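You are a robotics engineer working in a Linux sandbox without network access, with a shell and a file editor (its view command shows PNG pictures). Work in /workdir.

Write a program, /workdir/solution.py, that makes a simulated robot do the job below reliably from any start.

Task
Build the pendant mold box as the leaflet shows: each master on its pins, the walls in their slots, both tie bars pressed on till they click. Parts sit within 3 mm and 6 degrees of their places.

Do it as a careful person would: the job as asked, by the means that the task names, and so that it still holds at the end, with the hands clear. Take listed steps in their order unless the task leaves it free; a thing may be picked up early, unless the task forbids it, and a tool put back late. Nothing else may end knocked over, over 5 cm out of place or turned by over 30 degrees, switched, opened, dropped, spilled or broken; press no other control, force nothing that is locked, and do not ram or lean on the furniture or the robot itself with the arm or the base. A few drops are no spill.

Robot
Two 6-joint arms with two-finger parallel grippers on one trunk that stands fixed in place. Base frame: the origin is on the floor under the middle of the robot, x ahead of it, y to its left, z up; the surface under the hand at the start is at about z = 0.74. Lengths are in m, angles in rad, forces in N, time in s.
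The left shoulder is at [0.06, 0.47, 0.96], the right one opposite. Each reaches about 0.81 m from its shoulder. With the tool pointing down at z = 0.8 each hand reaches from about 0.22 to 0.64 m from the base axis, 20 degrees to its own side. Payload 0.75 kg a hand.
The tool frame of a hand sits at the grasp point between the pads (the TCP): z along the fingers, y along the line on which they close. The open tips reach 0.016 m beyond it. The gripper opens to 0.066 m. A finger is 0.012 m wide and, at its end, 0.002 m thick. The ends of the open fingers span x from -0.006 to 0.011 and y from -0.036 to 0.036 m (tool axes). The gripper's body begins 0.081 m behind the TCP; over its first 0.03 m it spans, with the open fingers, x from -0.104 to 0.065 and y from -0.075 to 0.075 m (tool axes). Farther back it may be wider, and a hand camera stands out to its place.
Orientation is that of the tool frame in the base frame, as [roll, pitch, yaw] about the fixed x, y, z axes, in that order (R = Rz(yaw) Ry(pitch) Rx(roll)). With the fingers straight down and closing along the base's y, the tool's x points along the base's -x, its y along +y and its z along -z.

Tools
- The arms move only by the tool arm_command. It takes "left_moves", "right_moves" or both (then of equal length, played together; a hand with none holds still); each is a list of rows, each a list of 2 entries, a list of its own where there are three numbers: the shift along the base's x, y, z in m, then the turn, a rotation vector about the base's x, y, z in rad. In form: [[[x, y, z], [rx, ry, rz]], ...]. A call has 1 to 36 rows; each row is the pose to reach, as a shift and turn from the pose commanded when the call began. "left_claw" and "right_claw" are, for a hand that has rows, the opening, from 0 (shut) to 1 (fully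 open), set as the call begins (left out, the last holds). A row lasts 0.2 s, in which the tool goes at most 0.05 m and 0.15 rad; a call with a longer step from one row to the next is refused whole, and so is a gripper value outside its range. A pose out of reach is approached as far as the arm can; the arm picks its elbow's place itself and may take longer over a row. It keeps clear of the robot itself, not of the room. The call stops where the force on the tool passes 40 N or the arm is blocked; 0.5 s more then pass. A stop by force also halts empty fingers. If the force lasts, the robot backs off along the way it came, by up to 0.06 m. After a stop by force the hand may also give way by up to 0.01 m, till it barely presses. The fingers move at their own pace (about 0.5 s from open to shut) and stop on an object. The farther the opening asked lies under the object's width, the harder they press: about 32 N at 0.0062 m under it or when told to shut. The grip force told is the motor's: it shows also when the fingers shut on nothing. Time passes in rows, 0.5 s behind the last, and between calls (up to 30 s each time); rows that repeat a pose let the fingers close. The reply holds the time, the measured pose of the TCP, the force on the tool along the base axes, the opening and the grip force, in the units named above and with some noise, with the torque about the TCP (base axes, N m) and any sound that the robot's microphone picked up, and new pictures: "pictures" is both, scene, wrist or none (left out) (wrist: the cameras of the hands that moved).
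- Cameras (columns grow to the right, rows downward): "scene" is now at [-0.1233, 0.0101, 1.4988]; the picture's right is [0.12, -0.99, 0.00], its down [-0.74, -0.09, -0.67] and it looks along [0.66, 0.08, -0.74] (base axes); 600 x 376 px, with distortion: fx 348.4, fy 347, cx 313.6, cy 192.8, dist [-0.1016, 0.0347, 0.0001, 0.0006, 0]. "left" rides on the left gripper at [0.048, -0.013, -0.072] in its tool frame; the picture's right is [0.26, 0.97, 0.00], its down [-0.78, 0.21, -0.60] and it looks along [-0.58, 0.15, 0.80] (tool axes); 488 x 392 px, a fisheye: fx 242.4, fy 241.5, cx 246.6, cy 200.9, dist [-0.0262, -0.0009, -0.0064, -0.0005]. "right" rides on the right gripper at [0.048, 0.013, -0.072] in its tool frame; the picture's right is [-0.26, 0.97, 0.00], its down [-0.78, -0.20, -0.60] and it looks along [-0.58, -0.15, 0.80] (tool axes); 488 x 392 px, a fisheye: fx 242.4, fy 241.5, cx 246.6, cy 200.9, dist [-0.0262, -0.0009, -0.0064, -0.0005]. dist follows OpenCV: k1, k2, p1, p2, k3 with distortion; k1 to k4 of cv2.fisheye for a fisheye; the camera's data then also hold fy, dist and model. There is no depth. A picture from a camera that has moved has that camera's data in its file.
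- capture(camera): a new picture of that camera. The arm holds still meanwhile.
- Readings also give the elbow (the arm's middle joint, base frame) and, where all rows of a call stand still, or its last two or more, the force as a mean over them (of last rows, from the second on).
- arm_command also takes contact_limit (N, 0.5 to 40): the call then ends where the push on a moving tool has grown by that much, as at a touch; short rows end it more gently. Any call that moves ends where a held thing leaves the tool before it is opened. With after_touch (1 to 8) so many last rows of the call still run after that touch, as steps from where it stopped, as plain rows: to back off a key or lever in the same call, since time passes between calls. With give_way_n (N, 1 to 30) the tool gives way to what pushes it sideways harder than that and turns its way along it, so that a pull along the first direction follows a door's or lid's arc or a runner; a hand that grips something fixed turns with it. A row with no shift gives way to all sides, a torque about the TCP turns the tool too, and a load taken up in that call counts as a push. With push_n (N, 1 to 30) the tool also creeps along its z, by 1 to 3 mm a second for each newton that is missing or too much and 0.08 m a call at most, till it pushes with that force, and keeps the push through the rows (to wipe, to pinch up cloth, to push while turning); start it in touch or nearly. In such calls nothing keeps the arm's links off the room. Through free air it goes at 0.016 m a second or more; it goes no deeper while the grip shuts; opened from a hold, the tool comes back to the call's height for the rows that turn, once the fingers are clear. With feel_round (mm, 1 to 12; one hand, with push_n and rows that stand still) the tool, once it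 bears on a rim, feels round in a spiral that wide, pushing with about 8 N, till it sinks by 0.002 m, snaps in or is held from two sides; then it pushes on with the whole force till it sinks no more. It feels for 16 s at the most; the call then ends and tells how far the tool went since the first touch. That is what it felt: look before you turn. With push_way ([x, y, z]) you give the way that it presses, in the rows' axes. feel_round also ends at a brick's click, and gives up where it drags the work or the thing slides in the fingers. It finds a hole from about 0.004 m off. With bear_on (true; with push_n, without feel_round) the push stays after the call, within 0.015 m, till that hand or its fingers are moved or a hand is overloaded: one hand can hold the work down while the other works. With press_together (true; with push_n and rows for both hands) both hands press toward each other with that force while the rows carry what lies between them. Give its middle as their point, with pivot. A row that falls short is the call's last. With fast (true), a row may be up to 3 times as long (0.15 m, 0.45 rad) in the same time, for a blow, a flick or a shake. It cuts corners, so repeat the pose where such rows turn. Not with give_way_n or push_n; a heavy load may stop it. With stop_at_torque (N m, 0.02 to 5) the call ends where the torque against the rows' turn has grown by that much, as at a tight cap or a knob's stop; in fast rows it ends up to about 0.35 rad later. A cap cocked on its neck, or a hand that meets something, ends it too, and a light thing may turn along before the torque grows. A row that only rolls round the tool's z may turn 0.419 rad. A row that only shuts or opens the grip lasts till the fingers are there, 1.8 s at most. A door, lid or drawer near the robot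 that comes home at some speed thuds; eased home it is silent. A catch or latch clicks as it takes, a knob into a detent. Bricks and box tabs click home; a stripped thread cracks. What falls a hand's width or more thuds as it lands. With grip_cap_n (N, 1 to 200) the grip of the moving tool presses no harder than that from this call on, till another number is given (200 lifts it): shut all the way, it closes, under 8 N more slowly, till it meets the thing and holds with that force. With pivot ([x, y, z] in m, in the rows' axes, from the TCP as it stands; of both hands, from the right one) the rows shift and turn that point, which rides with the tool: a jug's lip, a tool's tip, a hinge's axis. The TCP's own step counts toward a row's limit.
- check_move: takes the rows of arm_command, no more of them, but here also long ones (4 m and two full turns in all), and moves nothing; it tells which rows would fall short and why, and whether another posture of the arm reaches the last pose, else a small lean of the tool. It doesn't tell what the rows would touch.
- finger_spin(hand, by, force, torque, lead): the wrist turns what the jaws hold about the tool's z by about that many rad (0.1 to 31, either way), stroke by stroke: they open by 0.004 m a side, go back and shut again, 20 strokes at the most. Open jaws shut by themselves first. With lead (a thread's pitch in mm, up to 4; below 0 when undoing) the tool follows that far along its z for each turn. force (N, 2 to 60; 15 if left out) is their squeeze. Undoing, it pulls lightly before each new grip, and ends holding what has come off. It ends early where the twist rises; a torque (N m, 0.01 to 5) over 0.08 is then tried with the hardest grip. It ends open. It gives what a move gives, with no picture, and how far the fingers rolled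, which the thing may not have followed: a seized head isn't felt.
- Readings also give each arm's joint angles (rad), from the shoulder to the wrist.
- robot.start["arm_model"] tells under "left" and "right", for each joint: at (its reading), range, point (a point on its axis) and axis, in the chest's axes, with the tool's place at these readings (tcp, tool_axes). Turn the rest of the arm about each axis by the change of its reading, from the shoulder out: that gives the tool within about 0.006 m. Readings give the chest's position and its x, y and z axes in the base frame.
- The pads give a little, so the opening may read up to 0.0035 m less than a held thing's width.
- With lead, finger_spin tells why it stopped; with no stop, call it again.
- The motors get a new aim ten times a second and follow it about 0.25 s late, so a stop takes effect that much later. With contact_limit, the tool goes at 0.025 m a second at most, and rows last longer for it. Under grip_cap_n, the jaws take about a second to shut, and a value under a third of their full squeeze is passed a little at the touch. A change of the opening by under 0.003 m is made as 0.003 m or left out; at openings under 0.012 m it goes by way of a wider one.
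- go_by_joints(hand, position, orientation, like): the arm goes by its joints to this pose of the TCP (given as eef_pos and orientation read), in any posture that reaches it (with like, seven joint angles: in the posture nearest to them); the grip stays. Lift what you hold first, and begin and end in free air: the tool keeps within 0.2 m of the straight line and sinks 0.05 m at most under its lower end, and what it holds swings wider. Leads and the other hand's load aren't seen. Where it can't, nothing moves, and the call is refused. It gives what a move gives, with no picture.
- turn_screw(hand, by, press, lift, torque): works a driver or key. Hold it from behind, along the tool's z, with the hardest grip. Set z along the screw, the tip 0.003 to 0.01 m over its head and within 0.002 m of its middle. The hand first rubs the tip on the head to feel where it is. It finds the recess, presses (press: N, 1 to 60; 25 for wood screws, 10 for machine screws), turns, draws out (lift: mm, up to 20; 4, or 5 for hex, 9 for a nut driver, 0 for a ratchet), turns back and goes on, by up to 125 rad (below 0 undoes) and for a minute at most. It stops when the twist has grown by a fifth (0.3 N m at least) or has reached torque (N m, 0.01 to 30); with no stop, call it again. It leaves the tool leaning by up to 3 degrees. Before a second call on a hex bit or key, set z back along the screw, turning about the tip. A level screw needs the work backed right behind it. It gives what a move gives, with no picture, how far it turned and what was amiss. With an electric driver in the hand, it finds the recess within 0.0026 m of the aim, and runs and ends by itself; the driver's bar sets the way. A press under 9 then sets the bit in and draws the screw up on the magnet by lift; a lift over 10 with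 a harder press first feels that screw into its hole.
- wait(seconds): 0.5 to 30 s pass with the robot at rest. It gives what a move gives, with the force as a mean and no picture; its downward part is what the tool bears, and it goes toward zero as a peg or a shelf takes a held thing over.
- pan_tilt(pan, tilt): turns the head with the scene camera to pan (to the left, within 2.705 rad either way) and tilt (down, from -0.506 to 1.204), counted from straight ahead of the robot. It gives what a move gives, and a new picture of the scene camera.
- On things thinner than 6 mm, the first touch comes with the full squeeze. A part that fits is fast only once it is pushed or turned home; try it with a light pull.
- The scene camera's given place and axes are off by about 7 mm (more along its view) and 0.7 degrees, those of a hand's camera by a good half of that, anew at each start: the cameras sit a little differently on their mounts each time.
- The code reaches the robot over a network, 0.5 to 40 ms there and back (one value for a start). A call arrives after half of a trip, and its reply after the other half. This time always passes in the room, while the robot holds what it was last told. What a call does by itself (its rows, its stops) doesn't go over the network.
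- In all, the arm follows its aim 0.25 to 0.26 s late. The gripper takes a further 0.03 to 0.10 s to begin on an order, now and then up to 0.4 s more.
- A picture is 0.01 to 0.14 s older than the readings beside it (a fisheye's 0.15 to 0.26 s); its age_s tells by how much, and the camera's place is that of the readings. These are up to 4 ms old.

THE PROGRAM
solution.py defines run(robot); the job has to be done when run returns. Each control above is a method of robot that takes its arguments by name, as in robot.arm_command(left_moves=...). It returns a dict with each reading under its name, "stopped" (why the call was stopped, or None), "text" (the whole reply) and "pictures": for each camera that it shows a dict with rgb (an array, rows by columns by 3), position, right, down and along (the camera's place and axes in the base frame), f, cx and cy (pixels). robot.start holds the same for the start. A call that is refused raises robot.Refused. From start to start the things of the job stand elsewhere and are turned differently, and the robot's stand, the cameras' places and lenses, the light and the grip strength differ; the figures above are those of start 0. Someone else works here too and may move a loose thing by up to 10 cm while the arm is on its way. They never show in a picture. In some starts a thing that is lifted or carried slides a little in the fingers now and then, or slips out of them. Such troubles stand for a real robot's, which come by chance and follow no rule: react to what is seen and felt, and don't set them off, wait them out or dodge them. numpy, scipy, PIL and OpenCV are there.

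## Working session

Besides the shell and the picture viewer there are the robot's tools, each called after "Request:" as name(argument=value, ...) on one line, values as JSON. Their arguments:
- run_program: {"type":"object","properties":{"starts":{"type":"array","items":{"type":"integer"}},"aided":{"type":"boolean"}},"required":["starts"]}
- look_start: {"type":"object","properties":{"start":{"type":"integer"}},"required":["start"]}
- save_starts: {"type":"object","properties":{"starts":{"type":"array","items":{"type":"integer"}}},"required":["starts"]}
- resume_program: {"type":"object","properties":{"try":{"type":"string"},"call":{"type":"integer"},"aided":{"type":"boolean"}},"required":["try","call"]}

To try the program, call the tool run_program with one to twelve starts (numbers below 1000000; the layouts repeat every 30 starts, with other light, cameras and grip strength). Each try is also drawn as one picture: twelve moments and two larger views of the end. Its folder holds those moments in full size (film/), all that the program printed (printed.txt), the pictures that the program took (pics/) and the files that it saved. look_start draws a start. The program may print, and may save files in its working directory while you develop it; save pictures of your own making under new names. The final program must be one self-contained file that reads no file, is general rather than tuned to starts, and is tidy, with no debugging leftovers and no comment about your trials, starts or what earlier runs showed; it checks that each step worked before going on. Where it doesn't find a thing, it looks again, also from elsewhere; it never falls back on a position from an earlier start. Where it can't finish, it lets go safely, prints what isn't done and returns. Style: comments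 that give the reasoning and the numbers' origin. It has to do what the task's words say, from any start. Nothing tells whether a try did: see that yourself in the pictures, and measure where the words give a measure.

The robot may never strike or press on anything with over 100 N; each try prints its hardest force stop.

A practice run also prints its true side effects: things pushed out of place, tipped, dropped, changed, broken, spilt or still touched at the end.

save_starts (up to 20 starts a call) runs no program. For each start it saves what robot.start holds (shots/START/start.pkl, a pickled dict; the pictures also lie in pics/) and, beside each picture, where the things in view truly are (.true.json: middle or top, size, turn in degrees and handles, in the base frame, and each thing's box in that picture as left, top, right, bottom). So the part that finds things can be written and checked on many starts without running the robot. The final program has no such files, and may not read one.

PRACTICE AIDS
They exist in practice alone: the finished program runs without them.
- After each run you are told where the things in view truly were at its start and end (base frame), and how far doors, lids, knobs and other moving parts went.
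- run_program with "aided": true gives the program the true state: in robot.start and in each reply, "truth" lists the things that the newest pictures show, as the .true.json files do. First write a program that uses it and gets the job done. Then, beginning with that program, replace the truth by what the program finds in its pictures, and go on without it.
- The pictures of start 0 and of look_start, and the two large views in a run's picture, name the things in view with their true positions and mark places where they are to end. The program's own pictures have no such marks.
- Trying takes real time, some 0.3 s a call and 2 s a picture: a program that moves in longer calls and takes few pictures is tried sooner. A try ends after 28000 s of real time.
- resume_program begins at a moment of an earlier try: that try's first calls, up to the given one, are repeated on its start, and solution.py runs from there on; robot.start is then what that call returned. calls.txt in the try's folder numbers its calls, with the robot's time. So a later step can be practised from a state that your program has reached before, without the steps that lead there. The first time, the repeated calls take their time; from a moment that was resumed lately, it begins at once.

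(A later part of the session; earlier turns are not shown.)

Request:
run_program(starts=[20,22,23,25,27,28,29,41,79,36])

```text
start 20: the program ran to its end; ended at 792 s after 425 calls; force stops 0; side effects: none; picture: runs/020_start20/film.png
truly, at the start (base frame, m): mold box base middle [0.517, 0.037, 0.776], turned 142.0 degrees; heart master middle [0.293, -0.215, 0.746], turned -10.0 degrees; flower master middle [0.31, 0.031, 0.746], turned -179.0 degrees; teardrop master middle [0.289, -0.278, 0.746], turned -9.0 degrees; disc master middle [0.356, 0.086, 0.746], turned -98.0 degrees; long mold wall middle [0.284, 0.279, 0.77], turned -112.0 degrees; short mold wall middle [0.331, 0.26, 0.77], turned -112.0 degrees; long mold wall middle [0.377, 0.242, 0.77], turned -112.0 degrees; short mold wall middle [0.423, 0.223, 0.77], turned -112.0 degrees; tie bar middle [0.397, -0.187, 0.747], turned 4.0 degrees; tie bar middle [0.538, -0.238, 0.747], turned -17.0 degrees; wall rack middle [0.354, 0.251, 0.749], turned -112.0 degrees
truly, at the end (base frame, m): mold box base middle [0.399, 0.058, 0.776], turned 176.0 degrees; heart master middle [0.431, 0.032, 0.762], turned 176.0 degrees; flower master middle [0.365, 0.036, 0.762], turned 176.0 degrees; teardrop master middle [0.434, 0.078, 0.762], turned 176.0 degrees; disc master middle [0.368, 0.084, 0.762], turned 176.0 degrees; long mold wall middle [0.404, 0.112, 0.778], turned 176.0 degrees; short mold wall middle [0.325, 0.064, 0.778], turned 86.0 degrees; long mold wall middle [0.396, 0.002, 0.778], turned 176.0 degrees; short mold wall middle [0.474, 0.051, 0.778], turned 86.0 degrees; tie bar middle [0.477, 0.052, 0.808], turned 176.0 degrees; tie bar middle [0.322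, 0.063, 0.808], turned -4.0 degrees; wall rack middle [0.352, 0.252, 0.749], turned -112.0 degrees
END placed 10 latched 2 calls 425 looks 108 real 1041s cpu 129s

start 22: the program ran to its end; ended at 774 s after 415 calls; force stops 0; side effects: none; picture: runs/020_start22/film.png
truly, at the start (base frame, m): mold box base middle [0.486, 0.124, 0.776], turned -38.0 degrees; heart master middle [0.316, -0.027, 0.746], turned 159.0 degrees; flower master middle [0.26, -0.19, 0.746], turned 131.0 degrees; teardrop master middle [0.329, 0.113, 0.746], turned -162.0 degrees; disc master middle [0.248, 0.069, 0.746], turned 31.0 degrees; long mold wall middle [0.254, 0.327, 0.77], turned -82.0 degrees; short mold wall middle [0.303, 0.334, 0.77], turned -82.0 degrees; long mold wall middle [0.353, 0.341, 0.77], turned -82.0 degrees; short mold wall middle [0.402, 0.347, 0.77], turned -82.0 degrees; tie bar middle [0.416, -0.084, 0.747], turned -14.0 degrees; tie bar middle [0.51, -0.094, 0.747], turned 18.0 degrees; wall rack middle [0.328, 0.337, 0.749], turned -82.0 degrees; pendant mold box leaflet middle [0.8, 0.161, 0.873], turned -78.0 degrees
truly, at the end (base frame, m): mold box base middle [0.431, 0.161, 0.776], turned -53.0 degrees; heart master middle [0.43, 0.201, 0.762], turned -56.0 degrees; flower master middle [0.47, 0.149, 0.762], turned 126.0 degrees; teardrop master middle [0.393, 0.173, 0.762], turned -54.0 degrees; disc master middle [0.431, 0.12, 0.762], turned -54.0 degrees; long mold wall middle [0.475, 0.193, 0.778], turned 127.0 degrees; long mold wall middle [0.387, 0.128, 0.778], turned -54.0 degrees; short mold wall middle [0.476, 0.1, 0.778], turned 37.0 degrees; tie bar middle [0.478, 0.098, 0.808], turned 127.0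 degrees; tie bar middle [0.385, 0.223, 0.808], turned -54.0 degrees; wall rack middle [0.324, 0.337, 0.749], turned -82.0 degrees
END placed 10 latched 2 calls 415 looks 110 real 936s cpu 104s

start 23: the program ran to its end; ended at 679 s after 287 calls; force stops 0; side effects: none; picture: runs/020_start23/film.png
truly, at the start (base frame, m): mold box base middle [0.524, 0.1, 0.776], turned -176.0 degrees; heart master middle [0.282, 0.175, 0.746], turned 145.0 degrees; flower master middle [0.27, -0.023, 0.746], turned 123.0 degrees; teardrop master middle [0.361, 0.127, 0.746], turned -123.0 degrees; disc master middle [0.333, -0.094, 0.746], turned -180.0 degrees; long mold wall middle [0.401, 0.316, 0.77], turned -115.0 degrees; short mold wall middle [0.446, 0.295, 0.77], turned -115.0 degrees; long mold wall middle [0.492, 0.275, 0.77], turned -115.0 degrees; short mold wall middle [0.537, 0.254, 0.77], turned -115.0 degrees; tie bar middle [0.458, -0.119, 0.747], turned -179.0 degrees; tie bar middle [0.586, -0.047, 0.747], turned -72.0 degrees; wall rack middle [0.469, 0.285, 0.749], turned -115.0 degrees
truly, at the end (base frame, m): mold box base middle [0.51, 0.104, 0.776], turned -172.0 degrees; heart master middle [0.547, 0.086, 0.762], turned -172.0 degrees; flower master middle [0.481, 0.076, 0.761], turned -172.0 degrees; teardrop master middle [0.539, 0.132, 0.762], turned -171.0 degrees; disc master middle [0.474, 0.123, 0.762], turned -172.0 degrees; long mold wall middle [0.42, 0.08, 0.759], turned -168.0 degrees; short mold wall middle [0.446, 0.296, 0.77], turned -115.0 degrees; long mold wall middle [0.491, 0.275, 0.77], turned -115.0 degrees; short mold wall middle [0.539, 0.253, 0.77], turned -115.0 degrees; tie bar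 middle [0.458, -0.119, 0.747], turned -179.0 degrees; tie bar middle [0.586, -0.047, 0.747], turned -72.0 degrees; wall rack middle [0.468, 0.286, 0.749], turned -115.0 degrees
END placed 4 latched 0 calls 287 looks 97 real 893s cpu 142s

start 25: the program ran to its end; ended at 637 s after 366 calls; force stops 0; side effects: mb back is still touched; picture: runs/020_start25/film.png
truly, at the start (base frame, m): mold box base middle [0.432, -0.042, 0.776], turned 91.0 degrees; heart master middle [0.253, 0.117, 0.746], turned -28.0 degrees; flower master middle [0.274, -0.09, 0.746], turned -12.0 degrees; teardrop master middle [0.247, -0.266, 0.746], turned -1.0 degrees; disc master middle [0.386, -0.319, 0.746], turned -65.0 degrees; long mold wall middle [0.321, 0.215, 0.77], turned -102.0 degrees; short mold wall middle [0.37, 0.204, 0.77], turned -102.0 degrees; long mold wall middle [0.419, 0.194, 0.77], turned -102.0 degrees; short mold wall middle [0.468, 0.184, 0.77], turned -102.0 degrees; tie bar middle [0.559, -0.244, 0.747], turned -139.0 degrees; tie bar middle [0.355, -0.24, 0.747], turned 86.0 degrees; wall rack middle [0.395, 0.199, 0.749], turned -102.0 degrees
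truly, at the end (base frame, m): mold box base middle [0.411, 0.01, 0.776], turned 83.0 degrees; heart master middle [0.384, -0.02, 0.762], turned 83.0 degrees; flower master middle [0.392, 0.046, 0.762], turned -96.0 degrees; teardrop master middle [0.43, -0.025, 0.762], turned 83.0 degrees; disc master middle [0.44, 0.039, 0.762], turned 83.0 degrees; long mold wall middle [0.295, 0.436, 0.997], turned 179.0 degrees; short mold wall middle [0.371, 0.204, 0.77], turned -102.0 degrees; long mold wall middle [0.42, 0.194, 0.77], turned -102.0 degrees; short mold wall middle [0.468, 0.184, 0.77], turned -102.0 degrees; tie bar middle [0.559, -0.244, 0.747], turned -139.0 degrees; tie bar middle [0.355, -0.24, 0.747], turned 86.0 degrees; wall rack middle [0.395, 0.199, 0.749], turned -102.0 degrees
END placed 4 latched 0 calls 366 looks 105 real 992s cpu 135s

start 27: the program ran to its end; ended at 609 s after 309 calls; force stops 0; side effects: none; picture: runs/020_start27/film.png
truly, at the start (base frame, m): mold box base middle [0.427, 0.053, 0.776], turned 165.0 degrees; heart master middle [0.319, -0.095, 0.746], turned 58.0 degrees; flower master middle [0.498, -0.164, 0.746], turned 81.0 degrees; teardrop master middle [0.233, -0.265, 0.746], turned 40.0 degrees; disc master middle [0.226, -0.149, 0.746], turned -107.0 degrees; long mold wall middle [0.243, 0.238, 0.77], turned -69.0 degrees; short mold wall middle [0.29, 0.257, 0.77], turned -69.0 degrees; long mold wall middle [0.336, 0.275, 0.77], turned -69.0 degrees; short mold wall middle [0.383, 0.293, 0.77], turned -69.0 degrees; tie bar middle [0.376, -0.158, 0.747], turned -180.0 degrees; tie bar middle [0.249, 0.07, 0.747], turned -15.0 degrees; wall rack middle [0.313, 0.266, 0.749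], turned -69.0 degrees; pendant mold box leaflet middle [0.739, -0.081, 0.873], turned -83.0 degrees
truly, at the end (base frame, m): mold box base middle [0.408, 0.078, 0.776], turned 165.0 degrees; heart master middle [0.434, 0.047, 0.762], turned 165.0 degrees; flower master middle [0.37, 0.063, 0.762], turned -14.0 degrees; teardrop master middle [0.446, 0.091, 0.762], turned 165.0 degrees; disc master middle [0.382, 0.11, 0.762], turned 165.0 degrees; long mold wall middle [0.422, 0.13, 0.778], turned -15.0 degrees; short mold wall middle [0.289, 0.256, 0.77], turned -69.0 degrees; long mold wall middle [0.394, 0.024, 0.778], turned 165.0 degrees; short mold wall middle [0.481, 0.058, 0.778], turned 75.0 degrees; tie bar middle [0.376, -0.158, 0.747], turned -180.0 degrees; tie bar middle [0.249, 0.07, 0.747], turned -15.0 degrees; wall rack middle [0.313, 0.266, 0.749], turned -69.0 degrees
END placed 7 latched 0 calls 309 looks 87 real 823s cpu 103s

start 28: the program ran to its end; ended at 732 s after 431 calls; force stops 0; side effects: none; picture: runs/020_start28/film.png
truly, at the start (base frame, m): mold box base middle [0.565, 0.14, 0.776], turned 89.0 degrees; heart master middle [0.438, 0.059, 0.746], turned 12.0 degrees; flower master middle [0.342, -0.004, 0.746], turned -29.0 degrees; teardrop master middle [0.309, 0.09, 0.746], turned 62.0 degrees; disc master middle [0.533, -0.077, 0.746], turned 40.0 degrees; long mold wall middle [0.311, 0.384, 0.77], turned -103.0 degrees; short mold wall middle [0.359, 0.373, 0.77], turned -103.0 degrees; long mold wall middle [0.408, 0.361, 0.77], turned -103.0 degrees; short mold wall middle [0.457, 0.35, 0.77], turned -103.0 degrees; tie bar middle [0.478, -0.01, 0.747], turned -93.0 degrees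; tie bar middle [0.427, 0.187, 0.747], turned -156.0 degrees; wall rack middle [0.384, 0.367, 0.749], turned -103.0 degrees
truly, at the end (base frame, m): mold box base middle [0.559, 0.157, 0.776], turned 98.0 degrees; heart master middle [0.541, 0.122, 0.762], turned 98.0 degrees; flower master middle [0.531, 0.187, 0.762], turned -82.0 degrees; teardrop master middle [0.587, 0.128, 0.762], turned 97.0 degrees; disc master middle [0.579, 0.193, 0.762], turned 98.0 degrees; long mold wall middle [0.505, 0.15, 0.778], turned 98.0 degrees; short mold wall middle [0.569, 0.083, 0.778], turned -172.0 degrees; long mold wall middle [0.614, 0.164, 0.778], turned 98.0 degrees; short mold wall middle [0.549, 0.231, 0.778], turned -172.0 degrees; tie bar middle [0.57, 0.08, 0.808], turned -82.0 degrees; tie bar middle [0.549, 0.234, 0.808], turned -82.0 degrees; wall rack middle [0.381, 0.368, 0.749], turned -103.0 degrees
END placed 10 latched 2 calls 431 looks 105 real 972s cpu 97s

start 29: the program ran to its end; ended at 842 s after 447 calls; force stops 0; side effects: none; picture: runs/020_start29/film.png
truly, at the start (base frame, m): mold box base middle [0.474, 0.072, 0.776], turned -171.0 degrees; heart master middle [0.505, -0.185, 0.746], turned -168.0 degrees; flower master middle [0.326, -0.053, 0.746], turned 71.0 degrees; teardrop master middle [0.505, -0.254, 0.746], turned 2.0 degrees; disc master middle [0.421, -0.079, 0.746], turned 176.0 degrees; long mold wall middle [0.298, 0.262, 0.77], turned -97.0 degrees; short mold wall middle [0.348, 0.256, 0.77], turned -97.0 degrees; long mold wall middle [0.398, 0.25, 0.77], turned -97.0 degrees; short mold wall middle [0.447, 0.244, 0.77], turned -97.0 degrees; tie bar middle [0.34, -0.272,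 0.747], turned -66.0 degrees; tie bar middle [0.575, -0.131, 0.747], turned -19.0 degrees; wall rack middle [0.373, 0.253, 0.749], turned -97.0 degrees
truly, at the end (base frame, m): mold box base middle [0.474, 0.072, 0.776], turned -171.0 degrees; heart master middle [0.511, 0.054, 0.762], turned -171.0 degrees; flower master middle [0.445, 0.043, 0.762], turned 9.0 degrees; teardrop master middle [0.504, 0.099, 0.762], turned -171.0 degrees; disc master middle [0.438, 0.09, 0.762], turned -172.0 degrees; long mold wall middle [0.466, 0.126, 0.778], turned -171.0 degrees; short mold wall middle [0.549, 0.083, 0.778], turned 99.0 degrees; long mold wall middle [0.483, 0.017, 0.778], turned -171.0 degrees; short mold wall middle [0.401, 0.06, 0.778], turned 99.0 degrees; tie bar middle [0.397, 0.06, 0.808], turned -171.0 degrees; tie bar middle [0.551, 0.084, 0.808], turned 9.0 degrees; wall rack middle [0.372, 0.253, 0.749], turned -97.0 degrees
END placed 10 latched 2 calls 447 looks 112 real 1014s cpu 115s

start 41: the program ran to its end; ended at 461 s after 237 calls; force stops 0; side effects: none; picture: runs/020_start41/film.png
truly, at the start (base frame, m): mold box base middle [0.41, 0.018, 0.776], turned 92.0 degrees; heart master middle [0.275, -0.194, 0.746], turned -176.0 degrees; flower master middle [0.269, -0.068, 0.746], turned 177.0 degrees; teardrop master middle [0.532, -0.191, 0.746], turned 58.0 degrees; disc master middle [0.534, -0.079, 0.746], turned 124.0 degrees; long mold wall middle [0.284, 0.181, 0.77], turned -68.0 degrees; short mold wall middle [0.33, 0.2, 0.77], turned -68.0 degrees; long mold wall middle [0.376, 0.218, 0.77], turned -68.0 degrees; short mold wall middle [0.423, 0.237, 0.77], turned -68.0 degrees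; tie bar middle [0.329, -0.31, 0.747], turned -88.0 degrees; tie bar middle [0.443, -0.172, 0.747], turned -4.0 degrees; wall rack middle [0.353, 0.209, 0.749], turned -68.0 degrees
truly, at the end (base frame, m): mold box base middle [0.41, 0.028, 0.776], turned 86.0 degrees; heart master middle [0.385, -0.003, 0.762], turned 86.0 degrees; flower master middle [0.389, 0.063, 0.762], turned -94.0 degrees; teardrop master middle [0.431, -0.006, 0.762], turned 85.0 degrees; disc master middle [0.437, 0.06, 0.762], turned 86.0 degrees; long mold wall middle [0.465, 0.025, 0.778], turned 86.0 degrees; short mold wall middle [0.329, 0.2, 0.77], turned -68.0 degrees; long mold wall middle [0.355, 0.032, 0.778], turned -94.0 degrees; short mold wall middle [0.422, 0.237, 0.77], turned -68.0 degrees; tie bar middle [0.329, -0.31, 0.747], turned -88.0 degrees; tie bar middle [0.443, -0.172, 0.747], turned -4.0 degrees; wall rack middle [0.352, 0.209, 0.749], turned -68.0 degrees
END placed 6 latched 0 calls 237 looks 63 real 674s cpu 89s

start 79: the program ran to its end; ended at 899 s after 480 calls; force stops 0; side effects: none; picture: runs/020_start79/film.png
truly, at the start (base frame, m): mold box base middle [0.482, -0.061, 0.776], turned 130.0 degrees; heart master middle [0.313, -0.11, 0.746], turned 0.0 degrees; flower master middle [0.262, -0.312, 0.745], turned -154.0 degrees; teardrop master middle [0.483, -0.33, 0.746], turned -17.0 degrees; disc master middle [0.262, -0.017, 0.746], turned -6.0 degrees; long mold wall middle [0.276, 0.156, 0.77], turned -85.0 degrees; short mold wall middle [0.326, 0.16, 0.77], turned -85.0 degrees; long mold wall middle [0.376, 0.164, 0.77], turned -85.0 degrees; short mold wall middle [0.426, 0.168, 0.77], turned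 -85.0 degrees; tie bar middle [0.337, -0.338, 0.747], turned -174.0 degrees; tie bar middle [0.587, -0.332, 0.747], turned 8.0 degrees; wall rack middle [0.351, 0.162, 0.749], turned -85.0 degrees
truly, at the end (base frame, m): mold box base middle [0.326, -0.039, 0.776], turned 58.0 degrees; heart master middle [0.289, -0.055, 0.762], turned 58.0 degrees; flower master middle [0.323, 0.002, 0.762], turned 58.0 degrees; teardrop master middle [0.329, -0.079, 0.762], turned 58.0 degrees; disc master middle [0.364, -0.023, 0.762], turned -121.0 degrees; long mold wall middle [0.28, -0.01, 0.778], turned 58.0 degrees; short mold wall middle [0.366, 0.025, 0.778], turned -31.0 degrees; long mold wall middle [0.373, -0.067, 0.778], turned 59.0 degrees; short mold wall middle [0.287, -0.103, 0.778], turned 148.0 degrees; tie bar middle [0.367, 0.028, 0.808], turned 58.0 degrees; tie bar middle [0.285, -0.105, 0.808], turned 58.0 degrees; wall rack middle [0.348, 0.162, 0.749], turned -85.0 degrees
END placed 10 latched 2 calls 480 looks 123 real 1106s cpu 139s

start 36: the program ran to its end; ended at 784 s after 418 calls; force stops 0; side effects: none; picture: runs/020_start36/film.png
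truly, at the start (base frame, m): mold box base middle [0.484, 0.067, 0.776], turned 73.0 degrees; heart master middle [0.499, -0.242, 0.746], turned 143.0 degrees; flower master middle [0.521, -0.127, 0.745], turned 58.0 degrees; teardrop master middle [0.277, -0.283, 0.746], turned -8.0 degrees; disc master middle [0.319, -0.21, 0.746], turned -113.0 degrees; long mold wall middle [0.262, 0.266, 0.77], turned -76.0 degrees; short mold wall middle [0.311, 0.278, 0.77], turned -76.0 degrees; long mold wall middle [0.359, 0.29, 0.77], turned -76.0 degrees; short mold wall middle [0.408, 0.302, 0.77], turned -76.0 degrees; tie bar middle [0.269, 0.068, 0.747], turned 94.0 degrees; tie bar middle [0.325, -0.081, 0.747], turned -177.0 degrees; wall rack middle [0.335, 0.284, 0.749], turned -76.0 degrees
truly, at the end (base frame, m): mold box base middle [0.456, 0.105, 0.776], turned 78.0 degrees; heart master middle [0.427, 0.078, 0.762], turned 78.0 degrees; flower master middle [0.439, 0.142, 0.762], turned 78.0 degrees; teardrop master middle [0.472, 0.068, 0.762], turned 78.0 degrees; disc master middle [0.486, 0.133, 0.762], turned 79.0 degrees; long mold wall middle [0.402, 0.116, 0.778], turned 79.0 degrees; short mold wall middle [0.471, 0.178, 0.778], turned 168.0 degrees; long mold wall middle [0.51, 0.094, 0.778], turned 79.0 degrees; short mold wall middle [0.44, 0.032, 0.778], turned 168.0 degrees; tie bar middle [0.44, 0.029, 0.808], turned -102.0 degrees; tie bar middle [0.472, 0.181, 0.808], turned -102.0 degrees; wall rack middle [0.334, 0.284, 0.749], turned -76.0 degrees
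END placed 10 latched 2 calls 418 looks 111 real 994s cpu 111s
```

```bash
cd /workdir && cat src/0_head.py src/3_arm.py dev/rec.py
```

```text
"""Builds the pendant mold box: four masters, two long walls, two short walls, two tie bars.

The arms' readings are off by millimetres and degrees while the fits leave half a
millimetre, so every part is set by sight: a hand camera sees the held part and the
base in one picture, edge models give both poses, and the arm closes the difference.
Lengths are in metres, angles in radians; a pose is a 4 x 4 matrix.
"""
import itertools
import re

import cv2
import numpy as np
from scipy import fft
from scipy.ndimage import gaussian_filter1d
from scipy.spatial import ConvexHull
from scipy.spatial.transform import Rotation

MM = 1e-3
DEG = np.pi / 180
TABLE = 0.74
HANDS = ("left", "right")


class Trouble(Exception):
    """A step did not work out; the caller looks again and retries."""


# ---------------------------------------------------------------- poses

def pose(rot=None, pos=(0, 0, 0)):
    T = np.eye(4)
    if rot is not None:
        T[:3, :3] = rot
    T[:3, 3] = pos
    return T


def shift(x=0.0, y=0.0, z=0.0):
    return pose(pos=(x, y, z))


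def turn(axis, angle):
    """Rotation about the x, y or z axis (0, 1, 2)."""
    T = np.eye(4)
    i, j = (axis + 1) % 3, (axis + 2) % 3
    T[i, i] = T[j, j] = np.cos(angle)
    T[j, i] = np.sin(angle)
    T[i, j] = -T[j, i]
    return T


def flat(x, y, z, yaw):
    return shift(x, y, z) @ turn(2, yaw)


def inv(T):
    return pose(T[:3, :3].T, -T[:3, :3].T @ T[:3, 3])


def apply(T, points):
    return np.asarray(points) @ T[:3, :3].T + T[:3, 3]


def from_vector(v):
    return pose(Rotation.from_rotvec(v[3:]).as_matrix(), v[:3])


def to_vector(T):
    return np.r_[T[:3, 3], Rotation.from_matrix(T[:3, :3]).as_rotvec()]


def change(A, B):
    """Shift and turn from pose A to pose B, along the outer frame's axes."""
    return np.r_[B[:3, 3] - A[:3, 3], to_vector(B @ inv(A))[3:]]


def nudged(T, v):
    return pose(from_vector(v)[:3, :3] @ T[:3, :3], T[:3, 3] + v[:3])


def yaw_of(T):
    return np.arctan2(T[1, 0], T[0, 0])


def wrap(angle):
    return (angle + np.pi) % (2 * np.pi) - np.pi


def norm(v):
    return np.linalg.norm(v, axis=-1)


def unit(v):
    return v / (norm(v)[..., None] + 1e-12)


def spread(mm, deg):
    """Information matrix of a pose known to so many mm and degrees along each axis."""
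    sigma = np.r_[np.broadcast_to(mm, 3) * MM, np.broadcast_to(deg, 3) * DEG]
    return np.diag(sigma ** -2.0)


def grid(*axes):
    return np.stack(np.meshgrid(*axes, indexing="ij"), -1).reshape(-1, len(axes))


def span(half, step):
    n = int(round(half / step))
    return np.arange(-n, n + 1) * step


DOWN = turn(1, np.pi)  # fingers straight down, closing along y


def hand_pose(x, y, z, heading, pitch=0.0, roll=0.0):
    """Fingers down; the hand camera looks toward the heading, and a negative pitch swings the fingers that way."""
    return flat(x, y, z, heading) @ DOWN @ turn(1, pitch) @ turn(0, roll)


# ---------------------------------------------------------------- arm kinematics and motion
# Link sizes are those of robot.start["arm_model"]: the upper arm goes 0.3 m up and 0.06 m ahead,
# the forearm is 0.3 m long, and the TCP lies 0.2 m from the wrist.

SHOULDER = {"left": np.array([0.06, 0.47, 0.96]), "right": np.array([0.06, -0.47, 0.96])}
UPPER, CRANK, FORE, WRIST = np.hypot(0.3, 0.06), np.arctan2(0.06, 0.3), 0.3, 0.2
OPENING = 0.066
TOUCH = np.zeros(3)  # as a force: a move that may meet something
CRUISE = 1.07  # height of the wrist at which the tips and a held wall clear the finished box by 2 cm


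def forward(hand, q):
    return (shift(*SHOULDER[hand]) @ turn(2, q[0]) @ turn(1, q[1]) @ shift(0.06, 0, 0.3) @ turn(1, q[2])
            @ shift(z=FORE) @ turn(2, q[3]) @ turn(1, q[4]) @ turn(2, q[5]) @ shift(z=WRIST))


def inverse(hand, T):
    """Joint angles (elbow up) for one pose or an array of them; beyond reach the elbow comes out straight."""
    R = T[..., :3, :3]
    w = T[..., :3, 3] - WRIST * R[..., 2] - SHOULDER[hand]
    bend = np.arccos(np.clip((norm(w) ** 2 - UPPER ** 2 - FORE ** 2) / (2 * UPPER * FORE), -1, 1))
    swing = np.arctan2(w[..., 1], w[..., 0])
    slope = np.arctan2(norm(w[..., :2]), w[..., 2]) + np.arctan2(UPPER * np.sin(bend), FORE + UPPER * np.cos(bend))
    y = np.stack([-np.sin(swing), np.cos(swing), 0 * swing], -1)
    z = np.stack([np.cos(swing) * np.sin(slope), np.sin(swing) * np.sin(slope), np.cos(slope)], -1)
    W = np.stack([np.cross(y, z), y, z], -2) @ R
    return np.stack([swing, slope - bend - CRANK, bend + CRANK, np.arctan2(W[..., 1, 2], W[..., 0, 2]),
                     np.arccos(np.clip(W[..., 2, 2], -1, 1)), np.arctan2(W[..., 2, 1], -W[..., 2, 0])], -1)


def jacobian(hand, q):
    return np.array([change(forward(hand, q), forward(hand, q + 1e-5 * v)) * 1e5 for v in np.eye(6)]).T


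def slack(q):
    """How far (rad) a posture stays from the stretched arm and from the joints' ends."""
    return np.min([q[..., 2] - 0.42, 2 * (1.22 - q[..., 1]), 2.98 - np.abs(q[..., 5]), q[..., 4] - 0.3,
                   2.15 - q[..., 4], 1.5 - np.abs(q[..., 3])], axis=0)


def raised(tools):
    tools = np.array(tools)
    tools[..., 2, 3] = CRUISE + WRIST * tools[..., 2, 2]
    return tools


class Head:
    """The scene camera; its offset is a small move in its own frame."""

    name, held = "scene", None

    def __init__(self, offset, slots):
        self.offset, self.slots, self.pose = offset, slots, np.eye(4)

    def camera(self):
        return self.pose @ from_vector(self.offset)


class Arm:
    """Moves one arm to true poses, in spite of its soft joints.

    A joint comes to rest short of its command by its friction band, and the whole arm sags. Bands
    and sag are learnt from every free move and added to the next command. A move ends with the
    command in the middle of the bands, where the joints neither creep nor push.
    """

    # Joint steps below these (0.25 mm at the tool) are left out: the motors don't follow them.
    LEAST = np.array([0.5, 0.5, 0.7, 1.2, 1.2, 2.0]) * 1e-3
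    STIFFNESS = np.array([160, 240, 240, 40, 90, 30])  # N m / rad, from how the read torques grow in a push
    SCATTER = np.array([1.0, 1.0, 1.5, 4, 4, 3]) * 1e-3  # of one arrival, in m and rad

    def __init__(self, robot, name, offset, slots):
        self.robot, self.name = robot, name
        self.offset, self.slots = offset, slots  # true less read joint angles; the Map keeps them up to date
        self.mount, self.glances = nominal_mount(name), []
        self.held, self.leeway = None, None  # a Thing, and how well its seat in the hand is known
        self.q, self.travel, self.sounds, self.failures = None, 0.0, [], []
        self.sag, self.band = np.zeros(6), np.array([4.2, 10.5, 5.8, 2, 3, 5.4]) * 1e-3
        self.doubt = np.diag(np.r_[[6] * 3, [15] * 3, 0.3 * self.band / 1e-3] * 1e-3) ** 2
        self.read(robot.start)
        self.command = pose(DOWN[:3, :3], self.aim(self.q)[:3, 3])  # the hands start out pointing down

    def read(self, reply):
        R = Rotation.from_euler("xyz", reply[self.name + "_orientation"]).as_matrix()
        self.reading = pose(R, reply[self.name + "_eef_pos"])
        q = inverse(self.name, self.reading)
        self.travel += 0 if self.q is None else norm(q - self.q)
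        self.q, self.gap = q, reply[self.name + "_finger_gap"]
        self.force = np.array(reply[self.name + "_wrist_force"])

    def tool(self):
        return forward(self.name, self.q + self.offset)

    def camera(self):
        return self.tool() @ self.mount

    def above(self, T):
        """The pose at cruising height, drawn toward the shoulder if it would be out of reach there."""
        T = raised(T)
        while inverse(self.name, T)[2] < 0.42:
            T = shift(*3 * MM * unit(SHOULDER[self.name][:2] - (T[:2, 3] - WRIST * T[:2, 2]))) @ T
        return T

    def calibrate(self, data):
        """Finds how the camera sits on the hand from the open fingers; a mean of pictures blurs the rest away."""
        self.glances.append(data["rgb"].astype(np.float32))
        picture, nominal = Picture(dict(data, rgb=np.mean(self.glances, 0))), nominal_mount(self.name)
        edges = finger_edges(self.gap).moved(inv(nominal))
        edges = edges[picture.free(picture.project(edges.point))]
        trials = grid(span(6 * MM, MM), span(6 * MM, MM), span(15 * MM, 1.5 * MM), [0])
        start = flat(*trials[search_edges(picture, np.eye(4), edges[::2], trials).argmax()])
        fit = fit_edges(picture, start, lambda T: edges, spread([2.2, 2.2, 4.6], 0.4), prior_pose=np.eye(4))
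        if fit.share > 0.5:
            self.mount = nominal @ inv(fit.T)

    def aim(self, q):
        """The command that holds these joint readings against gravity."""
        weight = np.array([0, 0.028 * norm(forward(self.name, q)[:2, 3] - SHOULDER[self.name][:2]),
                           0.04 * np.sin(q[1] + q[2]) - 0.03, 0, 0, 0])
        return nudged(forward(self.name, q - weight), -self.sag)

    def send(self, commands, **options):
        """Plays commanded poses, a call for each 30 rows; tells whether they all ran."""
        rows = []
        for A, B in zip([self.command] + commands, commands):
            step = change(A, B)
            count = 1 + int(max(norm(step[:3]) / 0.045, norm(step[3:]) / 0.14))  # the limits of one row
            rows += [nudged(A, step * (k + 1) / count) for k in range(count)]
        for first in range(0, len(rows), 30):
            part = rows[first:first + 30]
            moves = [change(self.command, T).reshape(2, 3).tolist() for T in part]
            reply = self.robot.arm_command(**{self.name + "_moves": moves}, **options)
            self.read(reply)
            self.sounds += re.findall(r"\b(snap|click|pop)", " ".join(re.findall("heard: .*", reply["text"])))
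            if reply["stopped"] or "as far as the arm can" in reply["text"]:
                self.command = self.reading  # the robot has done the same
                self.doubt[:6, :6] += np.diag(3 * self.SCATTER) ** 2
                return False
            self.command = part[-1]
        return True

    def path(self, start, end, step):
        """Joint angles on the way, slow at both ends.

        The wrist goes straight, so it stays within reach, and the hand turns about the upright the
        way round that its last joint allows, so that what it holds stays level.
        """
        A, B = (forward(self.name, q) @ shift(z=-WRIST) for q in (start, end))
        yaw = end[0] - start[0] - end[5] + start[5]
        rest = change(A, pose((turn(2, -yaw) @ B)[:3, :3], B[:3, 3]))
        count = int(np.ceil(1.25 * max(norm(rest[:3]) / step, abs(yaw + rest[5]) / 0.1, norm(rest[3:]) / 0.07, 0.1)))
        t = np.arange(1, count + 1) / count
        wrists = [nudged(nudged(A, s * rest), np.r_[0, 0, 0, 0, 0, s * yaw]) for s in t - np.sin(2 * np.pi * t) / 25]
        return list(inverse(self.name, np.array(wrists) @ shift(z=WRIST)))

    def lead(self, q, force):
        """How far each joint's command has to lie ahead for the tool to push with this force, and not aside."""
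        return force @ jacobian(self.name, q)[:3] / self.STIFFNESS

    def follow(self, targets, step=0.03, force=None, **options):
        """Goes through true tool poses, pushing with a force; with none it is free, and the arrival teaches the friction."""
        ends = [inverse(self.name, T) - self.offset for T in targets]
        if slack(np.array(ends)).min() < -0.15:
            raise Trouble("a pose is out of the %s arm's reach" % self.name)
        mark, way, commands = self.q, np.zeros(6), []
        for q in sum((self.path(a, b, step) for a, b in zip([self.q] + ends, ends)), []):
            moved = np.abs(q - mark) > self.LEAST
            way, mark = np.where(moved, np.sign(q - mark), way), np.where(moved, q, mark)
            commands.append(self.aim(q + self.band * way + (0 if force is None else self.lead(q, force))))
        self.doubt[:6, :6] += np.diag(2 * self.SCATTER) ** 2 * min(norm(ends[-1] - self.q) + 0.02, 1)
        done = self.send(commands + [commands[-1]] * 2 + [self.aim(ends[-1])] * (force is None), **options)
        if done and force is None:
            self.learn(ends[-1], way)
        return done

    def learn(self, q, way):
        """One Kalman step on the sag and the bands, from how the arrival missed."""
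        wanted, J = forward(self.name, q), jacobian(self.name, q)
        H, idle = np.c_[np.eye(6), -J * way], J * self.band * (way == 0)
        gain = self.doubt @ H.T @ np.linalg.inv(H @ self.doubt @ H.T + np.diag(self.SCATTER ** 2) + idle @ idle.T)
        step = gain @ change(wanted, self.reading)
        self.sag, self.band = self.sag + step[:6], np.clip(self.band + step[6:], 0, 0.03)
        self.doubt -= gain @ H @ self.doubt

    def miss(self, target):
        """Distance from a pose, with turns counted at 50 mm."""
        error = change(self.tool(), target)
        return np.hypot(norm(error[:3]), 0.05 * norm(error[3:]))

    def move(self, *targets, step=0.03, within=4 * MM, **options):
        """A free move, touched up till it ends close enough."""
        for _ in range(4):
            if not self.follow(targets, step, **options):
                raise Trouble("the %s arm was stopped on its way" % self.name)
            if self.miss(targets[-1]) < within:
                break
            targets = targets[-1:]

    def clicked(self):
        """Whether the last sound was that of a catch taking, not of one letting go."""
        return bool(self.sounds) and self.sounds[-1] != "pop"

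    def press(self, most):
        """Pushes down harder and harder, and straight by the force readings, till it clicks; then eases off."""
        q, start, force = self.q, self.reading[2, 3], np.zeros(3)
        for _ in range(9):
            force -= np.clip((0, 0, most + 3) - self.force, -6, 6) * (0.5, 0.5, 1)
            if not self.send([self.aim(q + self.lead(q, force))] * 3) or self.clicked() or self.force[2] > most:
                break
            trace("press", self)
            if start - self.reading[2, 3] > 9 * MM:
                break  # the tips have slid off
        self.send([self.aim(self.q)] * 2)

    def claw(self, gap):
        return {self.name + "_claw": float(np.clip(gap / OPENING, 0, 1))}

    def grip(self, gap):
        self.send([self.command] * 4, **self.claw(gap))




# ======== development recorder
import pickle,time,traceback,copy,io
np.set_printoptions(linewidth=200,suppress=True)
U6=np.r_[[MM]*3,[DEG]*3]
import sys,types,builtins
_m=types.ModuleType('sol')
for _k,_v in list(globals().items()):
    if isinstance(_v,type) and _v.__module__==__name__: _v.__module__='sol';setattr(_m,_k,_v)
sys.modules['sol']=_m
def print(*a):
    with open('log.txt','a') as f: builtins.print(*a,file=f)
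class Rec:
    n=0;job=None;looks=0;last=''
class Proxy:
    def __init__(s,r): s.__dict__['r']=r
    def __getattr__(s,k):
        v=getattr(s.r,k)
        if k in('start','Refused'): return v
        def call(**kw):
            Rec.n+=1;rep=v(**kw)
            if k=='arm_command':
                Rec.last=rep['text']
                extra=[l for l in rep['text'].split('\n') if not l.startswith(('time','left_','right_','chest','head pan','left joints','right joints','stops so far'))]
                extra=[l for l in extra if l!='stopped=None']
                if extra or rep['stopped']: print('   [%d] %s | %s'%(Rec.n,' / '.join(extra)[:400],'S' if rep['stopped'] else '-'))
            return rep
        return call
def overlay(m,view,sc=2):
    P=view.picture;im=cv2.resize(P.rgb[...,::-1],None,fx=sc,fy=sc,interpolation=cv2.INTER_CUBIC)
    for t in [t for t in m.loose() if t.known]+([view.eye.held] if view.eye.held else []):
        e,s=m.shape(t)
        if not len(e): continue
        T=inv(view.eye.camera())@m.pose(t);e=visible_edges(P,T,e,s,m.screens(view.eye,t))
        for u in P.project(apply(T,e.point)): cv2.circle(im,tuple(int(v) for v in np.round((u*sc+(sc-1)/2)*8)),5,(0,255,0) if t in view.seen else (0,0,255),-1,cv2.LINE_AA,3)
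    return im
class Pk(pickle.Pickler):
    def persistent_id(s,o):
        if isinstance(o,Proxy): return 'robot'
        if isinstance(o,Model): return o.name
def dump(o,name):
    with open(name,'wb') as f: Pk(f).dump(o)
FITS=[]
_locate=locate
def locate(*a,**k):
    f=_locate(*a,**k);FITS.append((a[1],a[2],f));return f
def fitline(thing):
    if not FITS: return ''
    T,C,f=FITS[-1];d=to_vector(inv(T)@f.T)
    return '%s n%d sh%.2f m%.0f d%s'%(thing.model.name[:5],f.count,f.share,d@np.linalg.inv(C)@d,(d/U6).round(1))
LINES=[]
_obs=Map.observe
def observe(s,view,thing,*a):
    FITS.clear();r=_obs(s,view,thing,*a)
    if r is False or r and (thing is s.base and view.eye.held or a): LINES.append(('LOST ' if r is False else 'found ' if a else '')+fitline(thing))
    return r
Map.observe=observe
_held=Map.observe_held
def observe_held(s,view):
    FITS.clear();p=view.eye.held;old=p.seat;r=_held(s,view)
    LINES.append('held %s sh%s d%s'%(p.model.name[:5],'/'.join('%.2f'%f[2].share for f in FITS),(to_vector(inv(old)@p.seat)/U6).round(1)));return r
Map.observe_held=observe_held
_cap=Map.capture
def capture(s,eye):
    v=_cap(s,eye);Rec.looks+=1
    if SAVE:
        g=[(a,a.glances) for a in(s.left,s.right)]
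        for a,_ in g: a.glances=[0]*5
        P=copy.copy(v.picture);P.smooth=None;P.blocked=None;P.rgb=cv2.imencode('.png',P.rgb)[1]
        dump((s,eye,P),'look%03d.pkl'%Rec.looks)
        for a,x in g: a.glances=x
    return v
Map.capture=capture
_look=Map.look
def look(s,eye,*a):
    LINES.clear();t0=time.process_time();v=_look(s,eye,*a)
    print('  L%d[%d] %s %.1fs seen:%s | %s'%(Rec.looks,Rec.n,eye.name[0],time.process_time()-t0,','.join(sorted(t.model.name[:2] for t in v.seen)),' | '.join(LINES)))
    if SAVE: cv2.imwrite('look%03d.jpg'%Rec.looks,overlay(s,v),[cv2.IMWRITE_JPEG_QUALITY,88])
    return v
Map.look=look
def trace(tag,arm,d=None,lag=0):
    if d is None: d=change(arm.reading,arm.command)
    print('  %s[%d] %s lag%.1f F%s gap%.1f'%(tag,Rec.n,(d/U6).round(1),lag*1000,arm.force.round(0),arm.gap*1000))
_latch=Job.latch
def latch(s,bar): print('LATCH[%d]'%Rec.n);return _latch(s,bar)
Job.latch=latch
def wrapstep(name):
    f=getattr(Job,name)
    def g(s,plan,*a,**k):
        if isinstance(plan,Arm): print('%s[%d] %s %s'%(name.upper(),Rec.n,plan.name,plan.held.model.name))
        else: print('%s[%d] %s %s at %s merit %.1f lean %.0f width %.0f'%(name.upper(),Rec.n,plan.arm.name,plan.part.model.name,s.world.pose(plan.part)[:2,3].round(3),plan.merit,np.arccos(-plan.grasp[2,2])/DEG,plan.width*1000))
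        return f(s,plan,*a,**k)
    setattr(Job,name,g)
for _n in('pick','insert','set_down','drag','deliver'): wrapstep(_n)
_survey=Job.survey
def survey(s): print('SURVEY[%d]'%Rec.n,[t.model.name for t in s.world.missing()][:4]);return _survey(s)
Job.survey=survey
_sits=Map.sits
def sits(s,view,part):
    FITS.clear();r=_sits(s,view,part);print('  sits',r,fitline(part));return r
Map.sits=sits
CALLS=[]
_read=Arm.read
def read(s,rep): _read(s,rep);s.torque=np.array(rep[s.name+'_wrist_torque'])
Arm.read=read
_send=Arm.send
def send(s,commands,**o):
    r=_send(s,commands,**o);CALLS.append((Rec.n,s.name,r,s.command,s.reading,s.force,s.torque,s.sag,s.band,s.gap,o));return r
Arm.send=send
_init=Job.__init__
def init(s,robot): Rec.job=s;_init(s,robot)
Job.__init__=init
_tinit=Trouble.__init__
def tinit(s,*a): print('TROUBLE[%d]'%Rec.n,*a);_tinit(s,*a)
Trouble.__init__=tinit
SAVE=True
_run=run
def run(robot):
    t0=time.time()
    try: _run(Proxy(robot))
    except Exception: print(traceback.format_exc()[-1500:]);builtins.print(traceback.format_exc()[-200:])
    pickle.dump(CALLS,open('calls.pkl','wb'))
    builtins.print('END placed',10-len(Rec.job.todo()),'latched',len(Rec.job.latched),'calls',Rec.n,'looks',Rec.looks,'real %.0fs cpu %.0fs'%(time.time()-t0,time.process_time()))
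```

```bash
cd /workdir && cat src/4_map.py dev/sum.sh dev/st.py
```

```text
# ---------------------------------------------------------------- the map of the table

class Thing:
    """One thing of the job: loose on the table, or carried at its seat by the base, the rack or a hand."""

    def __init__(self, model, slots):
        self.model, self.slots = model, slots
        self.known, self.carrier, self.seat = False, None, None


class View:
    """A picture, the eye that took it, and the things that it has confirmed."""

    def __init__(self, data, eye):
        self.picture, self.eye, self.seen = Picture(data), eye, set()


class Map:
    """One Kalman filter over the errors of both arms and the head and x, y and yaw of every thing.

    Each sighting corrects the arm as well as the thing, so that right after a look the hand's pose
    and the poses of the things near it agree, whatever the motors read.
    """

    ARM_ERROR = np.array([15, 15, 15, 30, 30, 45]) * 1e-3  # joint readings: 2 to 6 degrees at the tool
    TABLE_BOX = (0.45, 0.03), (0.32, 0.46)  # centre and half size of all that the hands can reach

    def __init__(self, robot):
        self.robot = robot
        models = [LEAFLET, BASE, RACK, *MASTERS, BAR, BAR] + [model for model, _ in RACK_SEATS]
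        self.things = [Thing(model, 18 + 3 * k + np.arange(3)) for k, model in enumerate(models)]
        self.leaflet, self.base, self.rack = self.things[:3]
        for wall_thing, (_, seat) in zip(self.things[-4:], RACK_SEATS):
            wall_thing.carrier, wall_thing.seat = self.rack, seat
        self.x = np.zeros(18 + 3 * len(models))
        self.P = np.zeros((len(self.x),) * 2)
        self.P[:18, :18] = np.diag(np.r_[self.ARM_ERROR, self.ARM_ERROR, 0.007, 0.007, 0.012, [0.7 * DEG] * 3] ** 2)
        self.left, self.right = (Arm(robot, name, self.x[k:k + 6], k + np.arange(6)) for name, k in zip(HANDS, (0, 6)))
        self.head = Head(self.x[12:18], 12 + np.arange(6))
        for arm in (self.left, self.right):
            arm.calibrate(robot.start["pictures"][arm.name])

    def pose(self, thing):
        if thing.carrier is None:
            x, y, yaw = self.x[thing.slots]
            return flat(x, y, thing.model.rest, yaw)
        return (thing.carrier.tool() if isinstance(thing.carrier, Arm) else self.pose(thing.carrier)) @ thing.seat

    def put(self, thing, T, mm, deg):
        """Forgets what was known of a thing; it now lies loose about here."""
        thing.known, thing.carrier = True, None
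        self.x[thing.slots] = T[0, 3], T[1, 3], yaw_of(T)
        self.P[thing.slots] = self.P[:, thing.slots] = 0
        self.P[thing.slots, thing.slots] = np.array([mm * MM, mm * MM, deg * DEG]) ** 2

    def loose(self):
        return [thing for thing in self.things if thing.carrier is None]

    def load(self, carrier):
        return [thing for thing in self.things if thing.carrier is carrier]

    def missing(self):
        return [thing for thing in self.loose() if not thing.known]

    def shape(self, thing):
        """Edges and solids of a thing with all that it carries; edges that the load covers are left out."""
        edges, solids = [thing.model.edges], [(solid, np.eye(4)) for solid in thing.model.solids]
        for part in self.load(thing):
            edges[0] = edges[0][part.model.solids[0].distance(apply(inv(part.seat), edges[0].point)) > 2.5 * MM]
            edges.append(part.model.edges.moved(part.seat))
            solids.append((part.model.solids[0], part.seat))
        return join(edges), solids

    def solids(self, *without):
        """All that stands on the table, as (solid, pose) pairs."""
        result = []
        for thing in self.loose():
            if thing.known:
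                result += [(solid, self.pose(part)) for part in [thing] + self.load(thing) if part not in without
                           for solid in part.model.solids]
        return result

    def screens(self, eye, thing):
        """What may hide a thing from an eye, in the camera's frame."""
        result = self.solids(thing, *self.load(thing)) + [PLATFORM]
        for arm in (self.left, self.right):
            result += fingers(arm.tool(), arm.gap + 3 * MM * bool(arm.held))  # a grip reads too narrow
            if arm.held not in (None, thing):
                result.append((arm.held.model.solids[0], self.pose(arm.held)))
        back = inv(eye.camera())
        return [(solid, back @ T) for solid, T in result]

    def expect(self, eye, thing):
        """A thing's pose in the camera's frame, and how that depends on the state."""
        T = inv(eye.camera()) @ self.pose(thing)
        H = np.zeros((6, len(self.x)))
        for k in (*eye.slots, *thing.slots):
            self.x[k] += 1e-5
            H[:, k] = to_vector(inv(eye.camera() @ T) @ self.pose(thing)) * 1e5
            self.x[k] -= 1e-5
        return T, H

    def observe(self, view, thing, start=None):
        """Fits a thing where it is expected and learns from it. Gives None if too little of it is in view."""
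        edges, solids = self.shape(thing)
        T, H = self.expect(view.eye, thing)
        screens = self.screens(view.eye, thing)
        if len(visible_edges(view.picture, T, edges, solids, screens)) < np.clip(0.25 * len(edges), 30, 200):
            return None
        for _ in range(2):
            cover = H @ self.P @ H.T + model_error(view.picture, T, thing.model)
            fit = locate(view.picture, T, cover, edges, solids, screens, start)
            moved, prior = to_vector(inv(T) @ fit.T), np.linalg.inv(cover)
            surprising = moved @ prior @ moved > 25  # one in 3000 by chance
            if fit.share < (0.5 if thing is self.base else 0.62) + 0.15 * surprising:
                return False
            if not surprising:
                break
            # A good fit in an odd place: the thing has been nudged, or the arm reads worse than usual.
            self.P[thing.slots, thing.slots] += np.array([norm(moved[:2]), norm(moved[:2]), moved[5]]) ** 2
            self.P[view.eye.slots, view.eye.slots] += 6e-3 ** 2
            start = fit.T
        else:
            return False
        gain = self.P @ H.T @ prior
        self.x += gain @ moved
        self.P -= gain @ (cover - np.linalg.inv(fit.info + prior)) @ gain.T
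        view.seen.add(thing)
        return True

    def observe_held(self, view):
        """Fits the part in the hand that took the picture.

        It is as it was, or has swung about the line on which the pads close, or has slid between
        them; each bolder account has to fit clearly better.
        """
        arm, part = view.eye, view.eye.held
        pads = shift(PAD_X, 0, TIP - 5 * MM) @ turn(0, np.pi / 2)
        seat, screens = inv(pads) @ part.seat, self.screens(arm, part)
        edges, solids = close_up(part.model).moved(seat), [(part.model.solids[0], seat)]
        # A wall's end hardly shows against another wall, whose own edges may then pass for a slide.
        accounts = ((arm.leeway, 0), (spread(0.3, [0.3, 0.3, 6]), 0.15),
                    (spread([3, 3, 0.5], [2, 4, 6]), 0.35 if part.model in WALLS else 0.25))
        merit, best = -1, None
        for leeway, penalty in accounts:
            if merit < 1 - penalty:
                fit = locate(view.picture, inv(arm.mount) @ pads, np.linalg.inv(leeway), edges, solids, screens)
                merit, best = max((merit, best), (fit.share - penalty, fit), key=lambda entry: entry[0])
        if best.share > 0.5:
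            part.seat, arm.leeway = arm.mount @ best.T @ seat, spread(0.15, 0.15)
            view.seen.add(part)

    def sits(self, view, part):
        """Whether the picture shows a part of the base's load within 2.5 mm of its seat; None if it hardly shows."""
        T, screens, (edges, solids) = self.expect(view.eye, part)[0], self.screens(view.eye, part), self.shape(part)
        if len(visible_edges(view.picture, T, edges, solids, screens)) < 25:
            return None
        fit = locate(view.picture, T, np.linalg.inv(spread(1.0, [1, 1, 2])), edges, solids, screens)
        top = contour(part.model.outline, part.model.height).point
        return fit.share > 0.55 and norm(apply(inv(T) @ fit.T, top) - top).max() < 2.5 * MM

    def candidates(self, view, thing, centre, half):
        """Good fits of a thing's model anywhere in a box of the table, each as merit, fit and thing."""
        model, camera, picture = thing.model, view.eye.camera(), view.picture
        edges, solids = self.shape(thing)
        screens = self.screens(view.eye, thing)
        level = edges[(np.abs(edges.point[:, 2] - model.level) < 0.1 * MM) & (edges.kind != LINE)]
        # The base's outline looks the same both ways round; the drawn lines decide in the fit.
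        ways = (0, np.pi) if thing is self.base else (0,)
        sector = 2 * np.pi / len(model.turns) / len(ways)
        yaws = np.linspace(0, sector, int(sector * model.radius / (5 * MM)) + 1, endpoint=False)
        if thing is self.leaflet:
            yaws, centre, half = span(30 * DEG, 1.5 * DEG) - np.pi / 2, (0.65, 0), (0.17, 0.35)  # behind, facing us
        loose = 8 if view.eye is self.head else 3
        # Only its holes tell how a flower or a disc is turned, and they are too fine for the first search.
        cover = np.linalg.inv(spread([25 if thing is self.leaflet else loose, loose, 8],
                                     [1.5, 1.5, 40 if model in MASTERS else 2]))
        small = model.hue is not None
        for x, y, yaw in likely_poses(picture, camera, level, model.rest + model.level, yaws, centre, half, 12):
            for way in ways:
                T = inv(camera) @ flat(x, y, model.rest, yaw + way)
                shown = len(visible_edges(picture, T, level, solids, screens)) / len(level)
                if shown < (0.7 if small else 0.5) or small and norm(T[:3, 3]) > 0.46:  # farther off, masters look alike
                    continue
                fit = locate(picture, T, cover, edges, solids, screens)
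                coloured = [(model, np.eye(4))] * small + [(part.model, part.seat) for part in self.load(thing)]
                if fit.share > (0.84 if small else 0.68) and all(
                        hue_fits(picture, fit.T @ seat, part, screens) for part, seat in coloured):
                    yield fit.share + 0.1 * shown, fit, thing

    def find(self, view, things, centre, half):
        """Looks for things in a box of the table; where two models fit the same spot, the better one takes it."""
        fits = [entry for thing in things for entry in self.candidates(view, thing, centre, half)]
        for _, fit, thing in sorted(fits, key=lambda entry: -entry[0]):
            T = view.eye.camera() @ fit.T
            if thing not in view.seen and not self.taken(thing, T):
                self.put(thing, T, 10, 3)
                self.anchor(view.eye, thing)
                thing.known = bool(self.observe(view, thing, fit.T))

    def anchor(self, eye, thing):
        """Makes a thing that was just put down by this eye's reckoning share that eye's errors."""
        _, H = self.expect(eye, thing)
        share = np.eye(len(self.x))
        share[np.ix_(thing.slots, eye.slots)] = -np.linalg.pinv(H[:, thing.slots]) @ H[:, eye.slots]
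        self.P = share @ self.P @ share.T

    def taken(self, thing, T):
        return any(other.known and other is not thing and norm(self.pose(other)[:2, 3] - T[:2, 3]) < 18 * MM
                   for other in self.loose())

    def capture(self, eye):
        data = self.robot.capture(camera=eye.name)["pictures"][eye.name]
        if eye is self.head:
            eye.pose = Picture(data).pose
        else:
            # The readings' error changes with the posture, by about 0.4 degrees a joint over one radian.
            self.P[eye.slots, eye.slots] += 7e-3 ** 2 * min(eye.travel, 2) + 1.5e-3 ** 2
            eye.travel = 0
            if eye.gap > 0.98 * OPENING and len(eye.glances) < 5:
                eye.calibrate(data)
        return View(data, eye)

    def look(self, eye, near=0.33):
        """Takes a picture and brings the map up to date for all that lies near enough to be judged."""
        view = self.capture(eye)
        if eye.held:
            self.observe_held(view)
        for thing in self.loose():
            if thing.known and norm(self.pose(thing)[:3, 3] - eye.camera()[:3, 3]) < near and thing is not self.leaflet:
                if self.observe(view, thing) is False:
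                    thing.known = False  # someone has moved it
        wanted = [thing for thing in self.missing() if eye is not self.head or thing.model.hue is None]
        self.find(view, wanted, *self.TABLE_BOX)
        return view


#!/bin/sh
# compact events of runs
for d in "$@"; do echo "== $d"; grep -vE "^  (L[0-9]|hover|down|borne|press|sits True|sits None)|^(PICK|INSERT|SET_DOWN|LATCH|SURVEY\[0)|^  File|^    |^Traceback|^$|sank and bears|\] stops so far[^/]*$" $d/log.txt | cut -c1-${W:-150}; grep -o "L[0-9]*\[[0-9]*\].*LOST [a-z]* .\{0,20\}" $d/log.txt | sed 's/ .*LOST/ LOST/' | tr '\n' ';'; 
awk '/^INSERT/{if(n)printf "%s%d ",k,n;k=substr($3,1,2);n=0}/^  hover/{n++}END{printf "%s%d\n",k,n}' $d/log.txt; done
import sys,re,glob,numpy as np,collections
np.set_printoptions(linewidth=200,suppress=True)
S=collections.defaultdict(list)
for f in sorted(glob.glob('/workdir/runs/%s*/log.txt'%sys.argv[1])):
    for l in open(f):
        if l.startswith('INSERT'): kind=l.split()[2]
        m=re.match(r'  borne\[(\d+)\] \[(.*?)\]',l)
        if m: S[kind].append([float(v) for v in m.group(2).split()]+[int(re.search(r'start(\d+)',f).group(1))])
for k,v in S.items():
    v=np.array(v);e={'long':44,'short':44,'tie':11}.get(k,7);ok=v[:,2]<e/2+.5
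    print('%-8s in %2d mean'%(k,ok.sum()),v[ok,:6].mean(0).round(1),'sd',v[ok,:6].std(0).round(1),'| rim',v[~ok,2].round(0))
    if len(sys.argv)>2: print('     ',' '.join('%d:%.1f'%(r[6],r[2]) for r in v[ok]))
```

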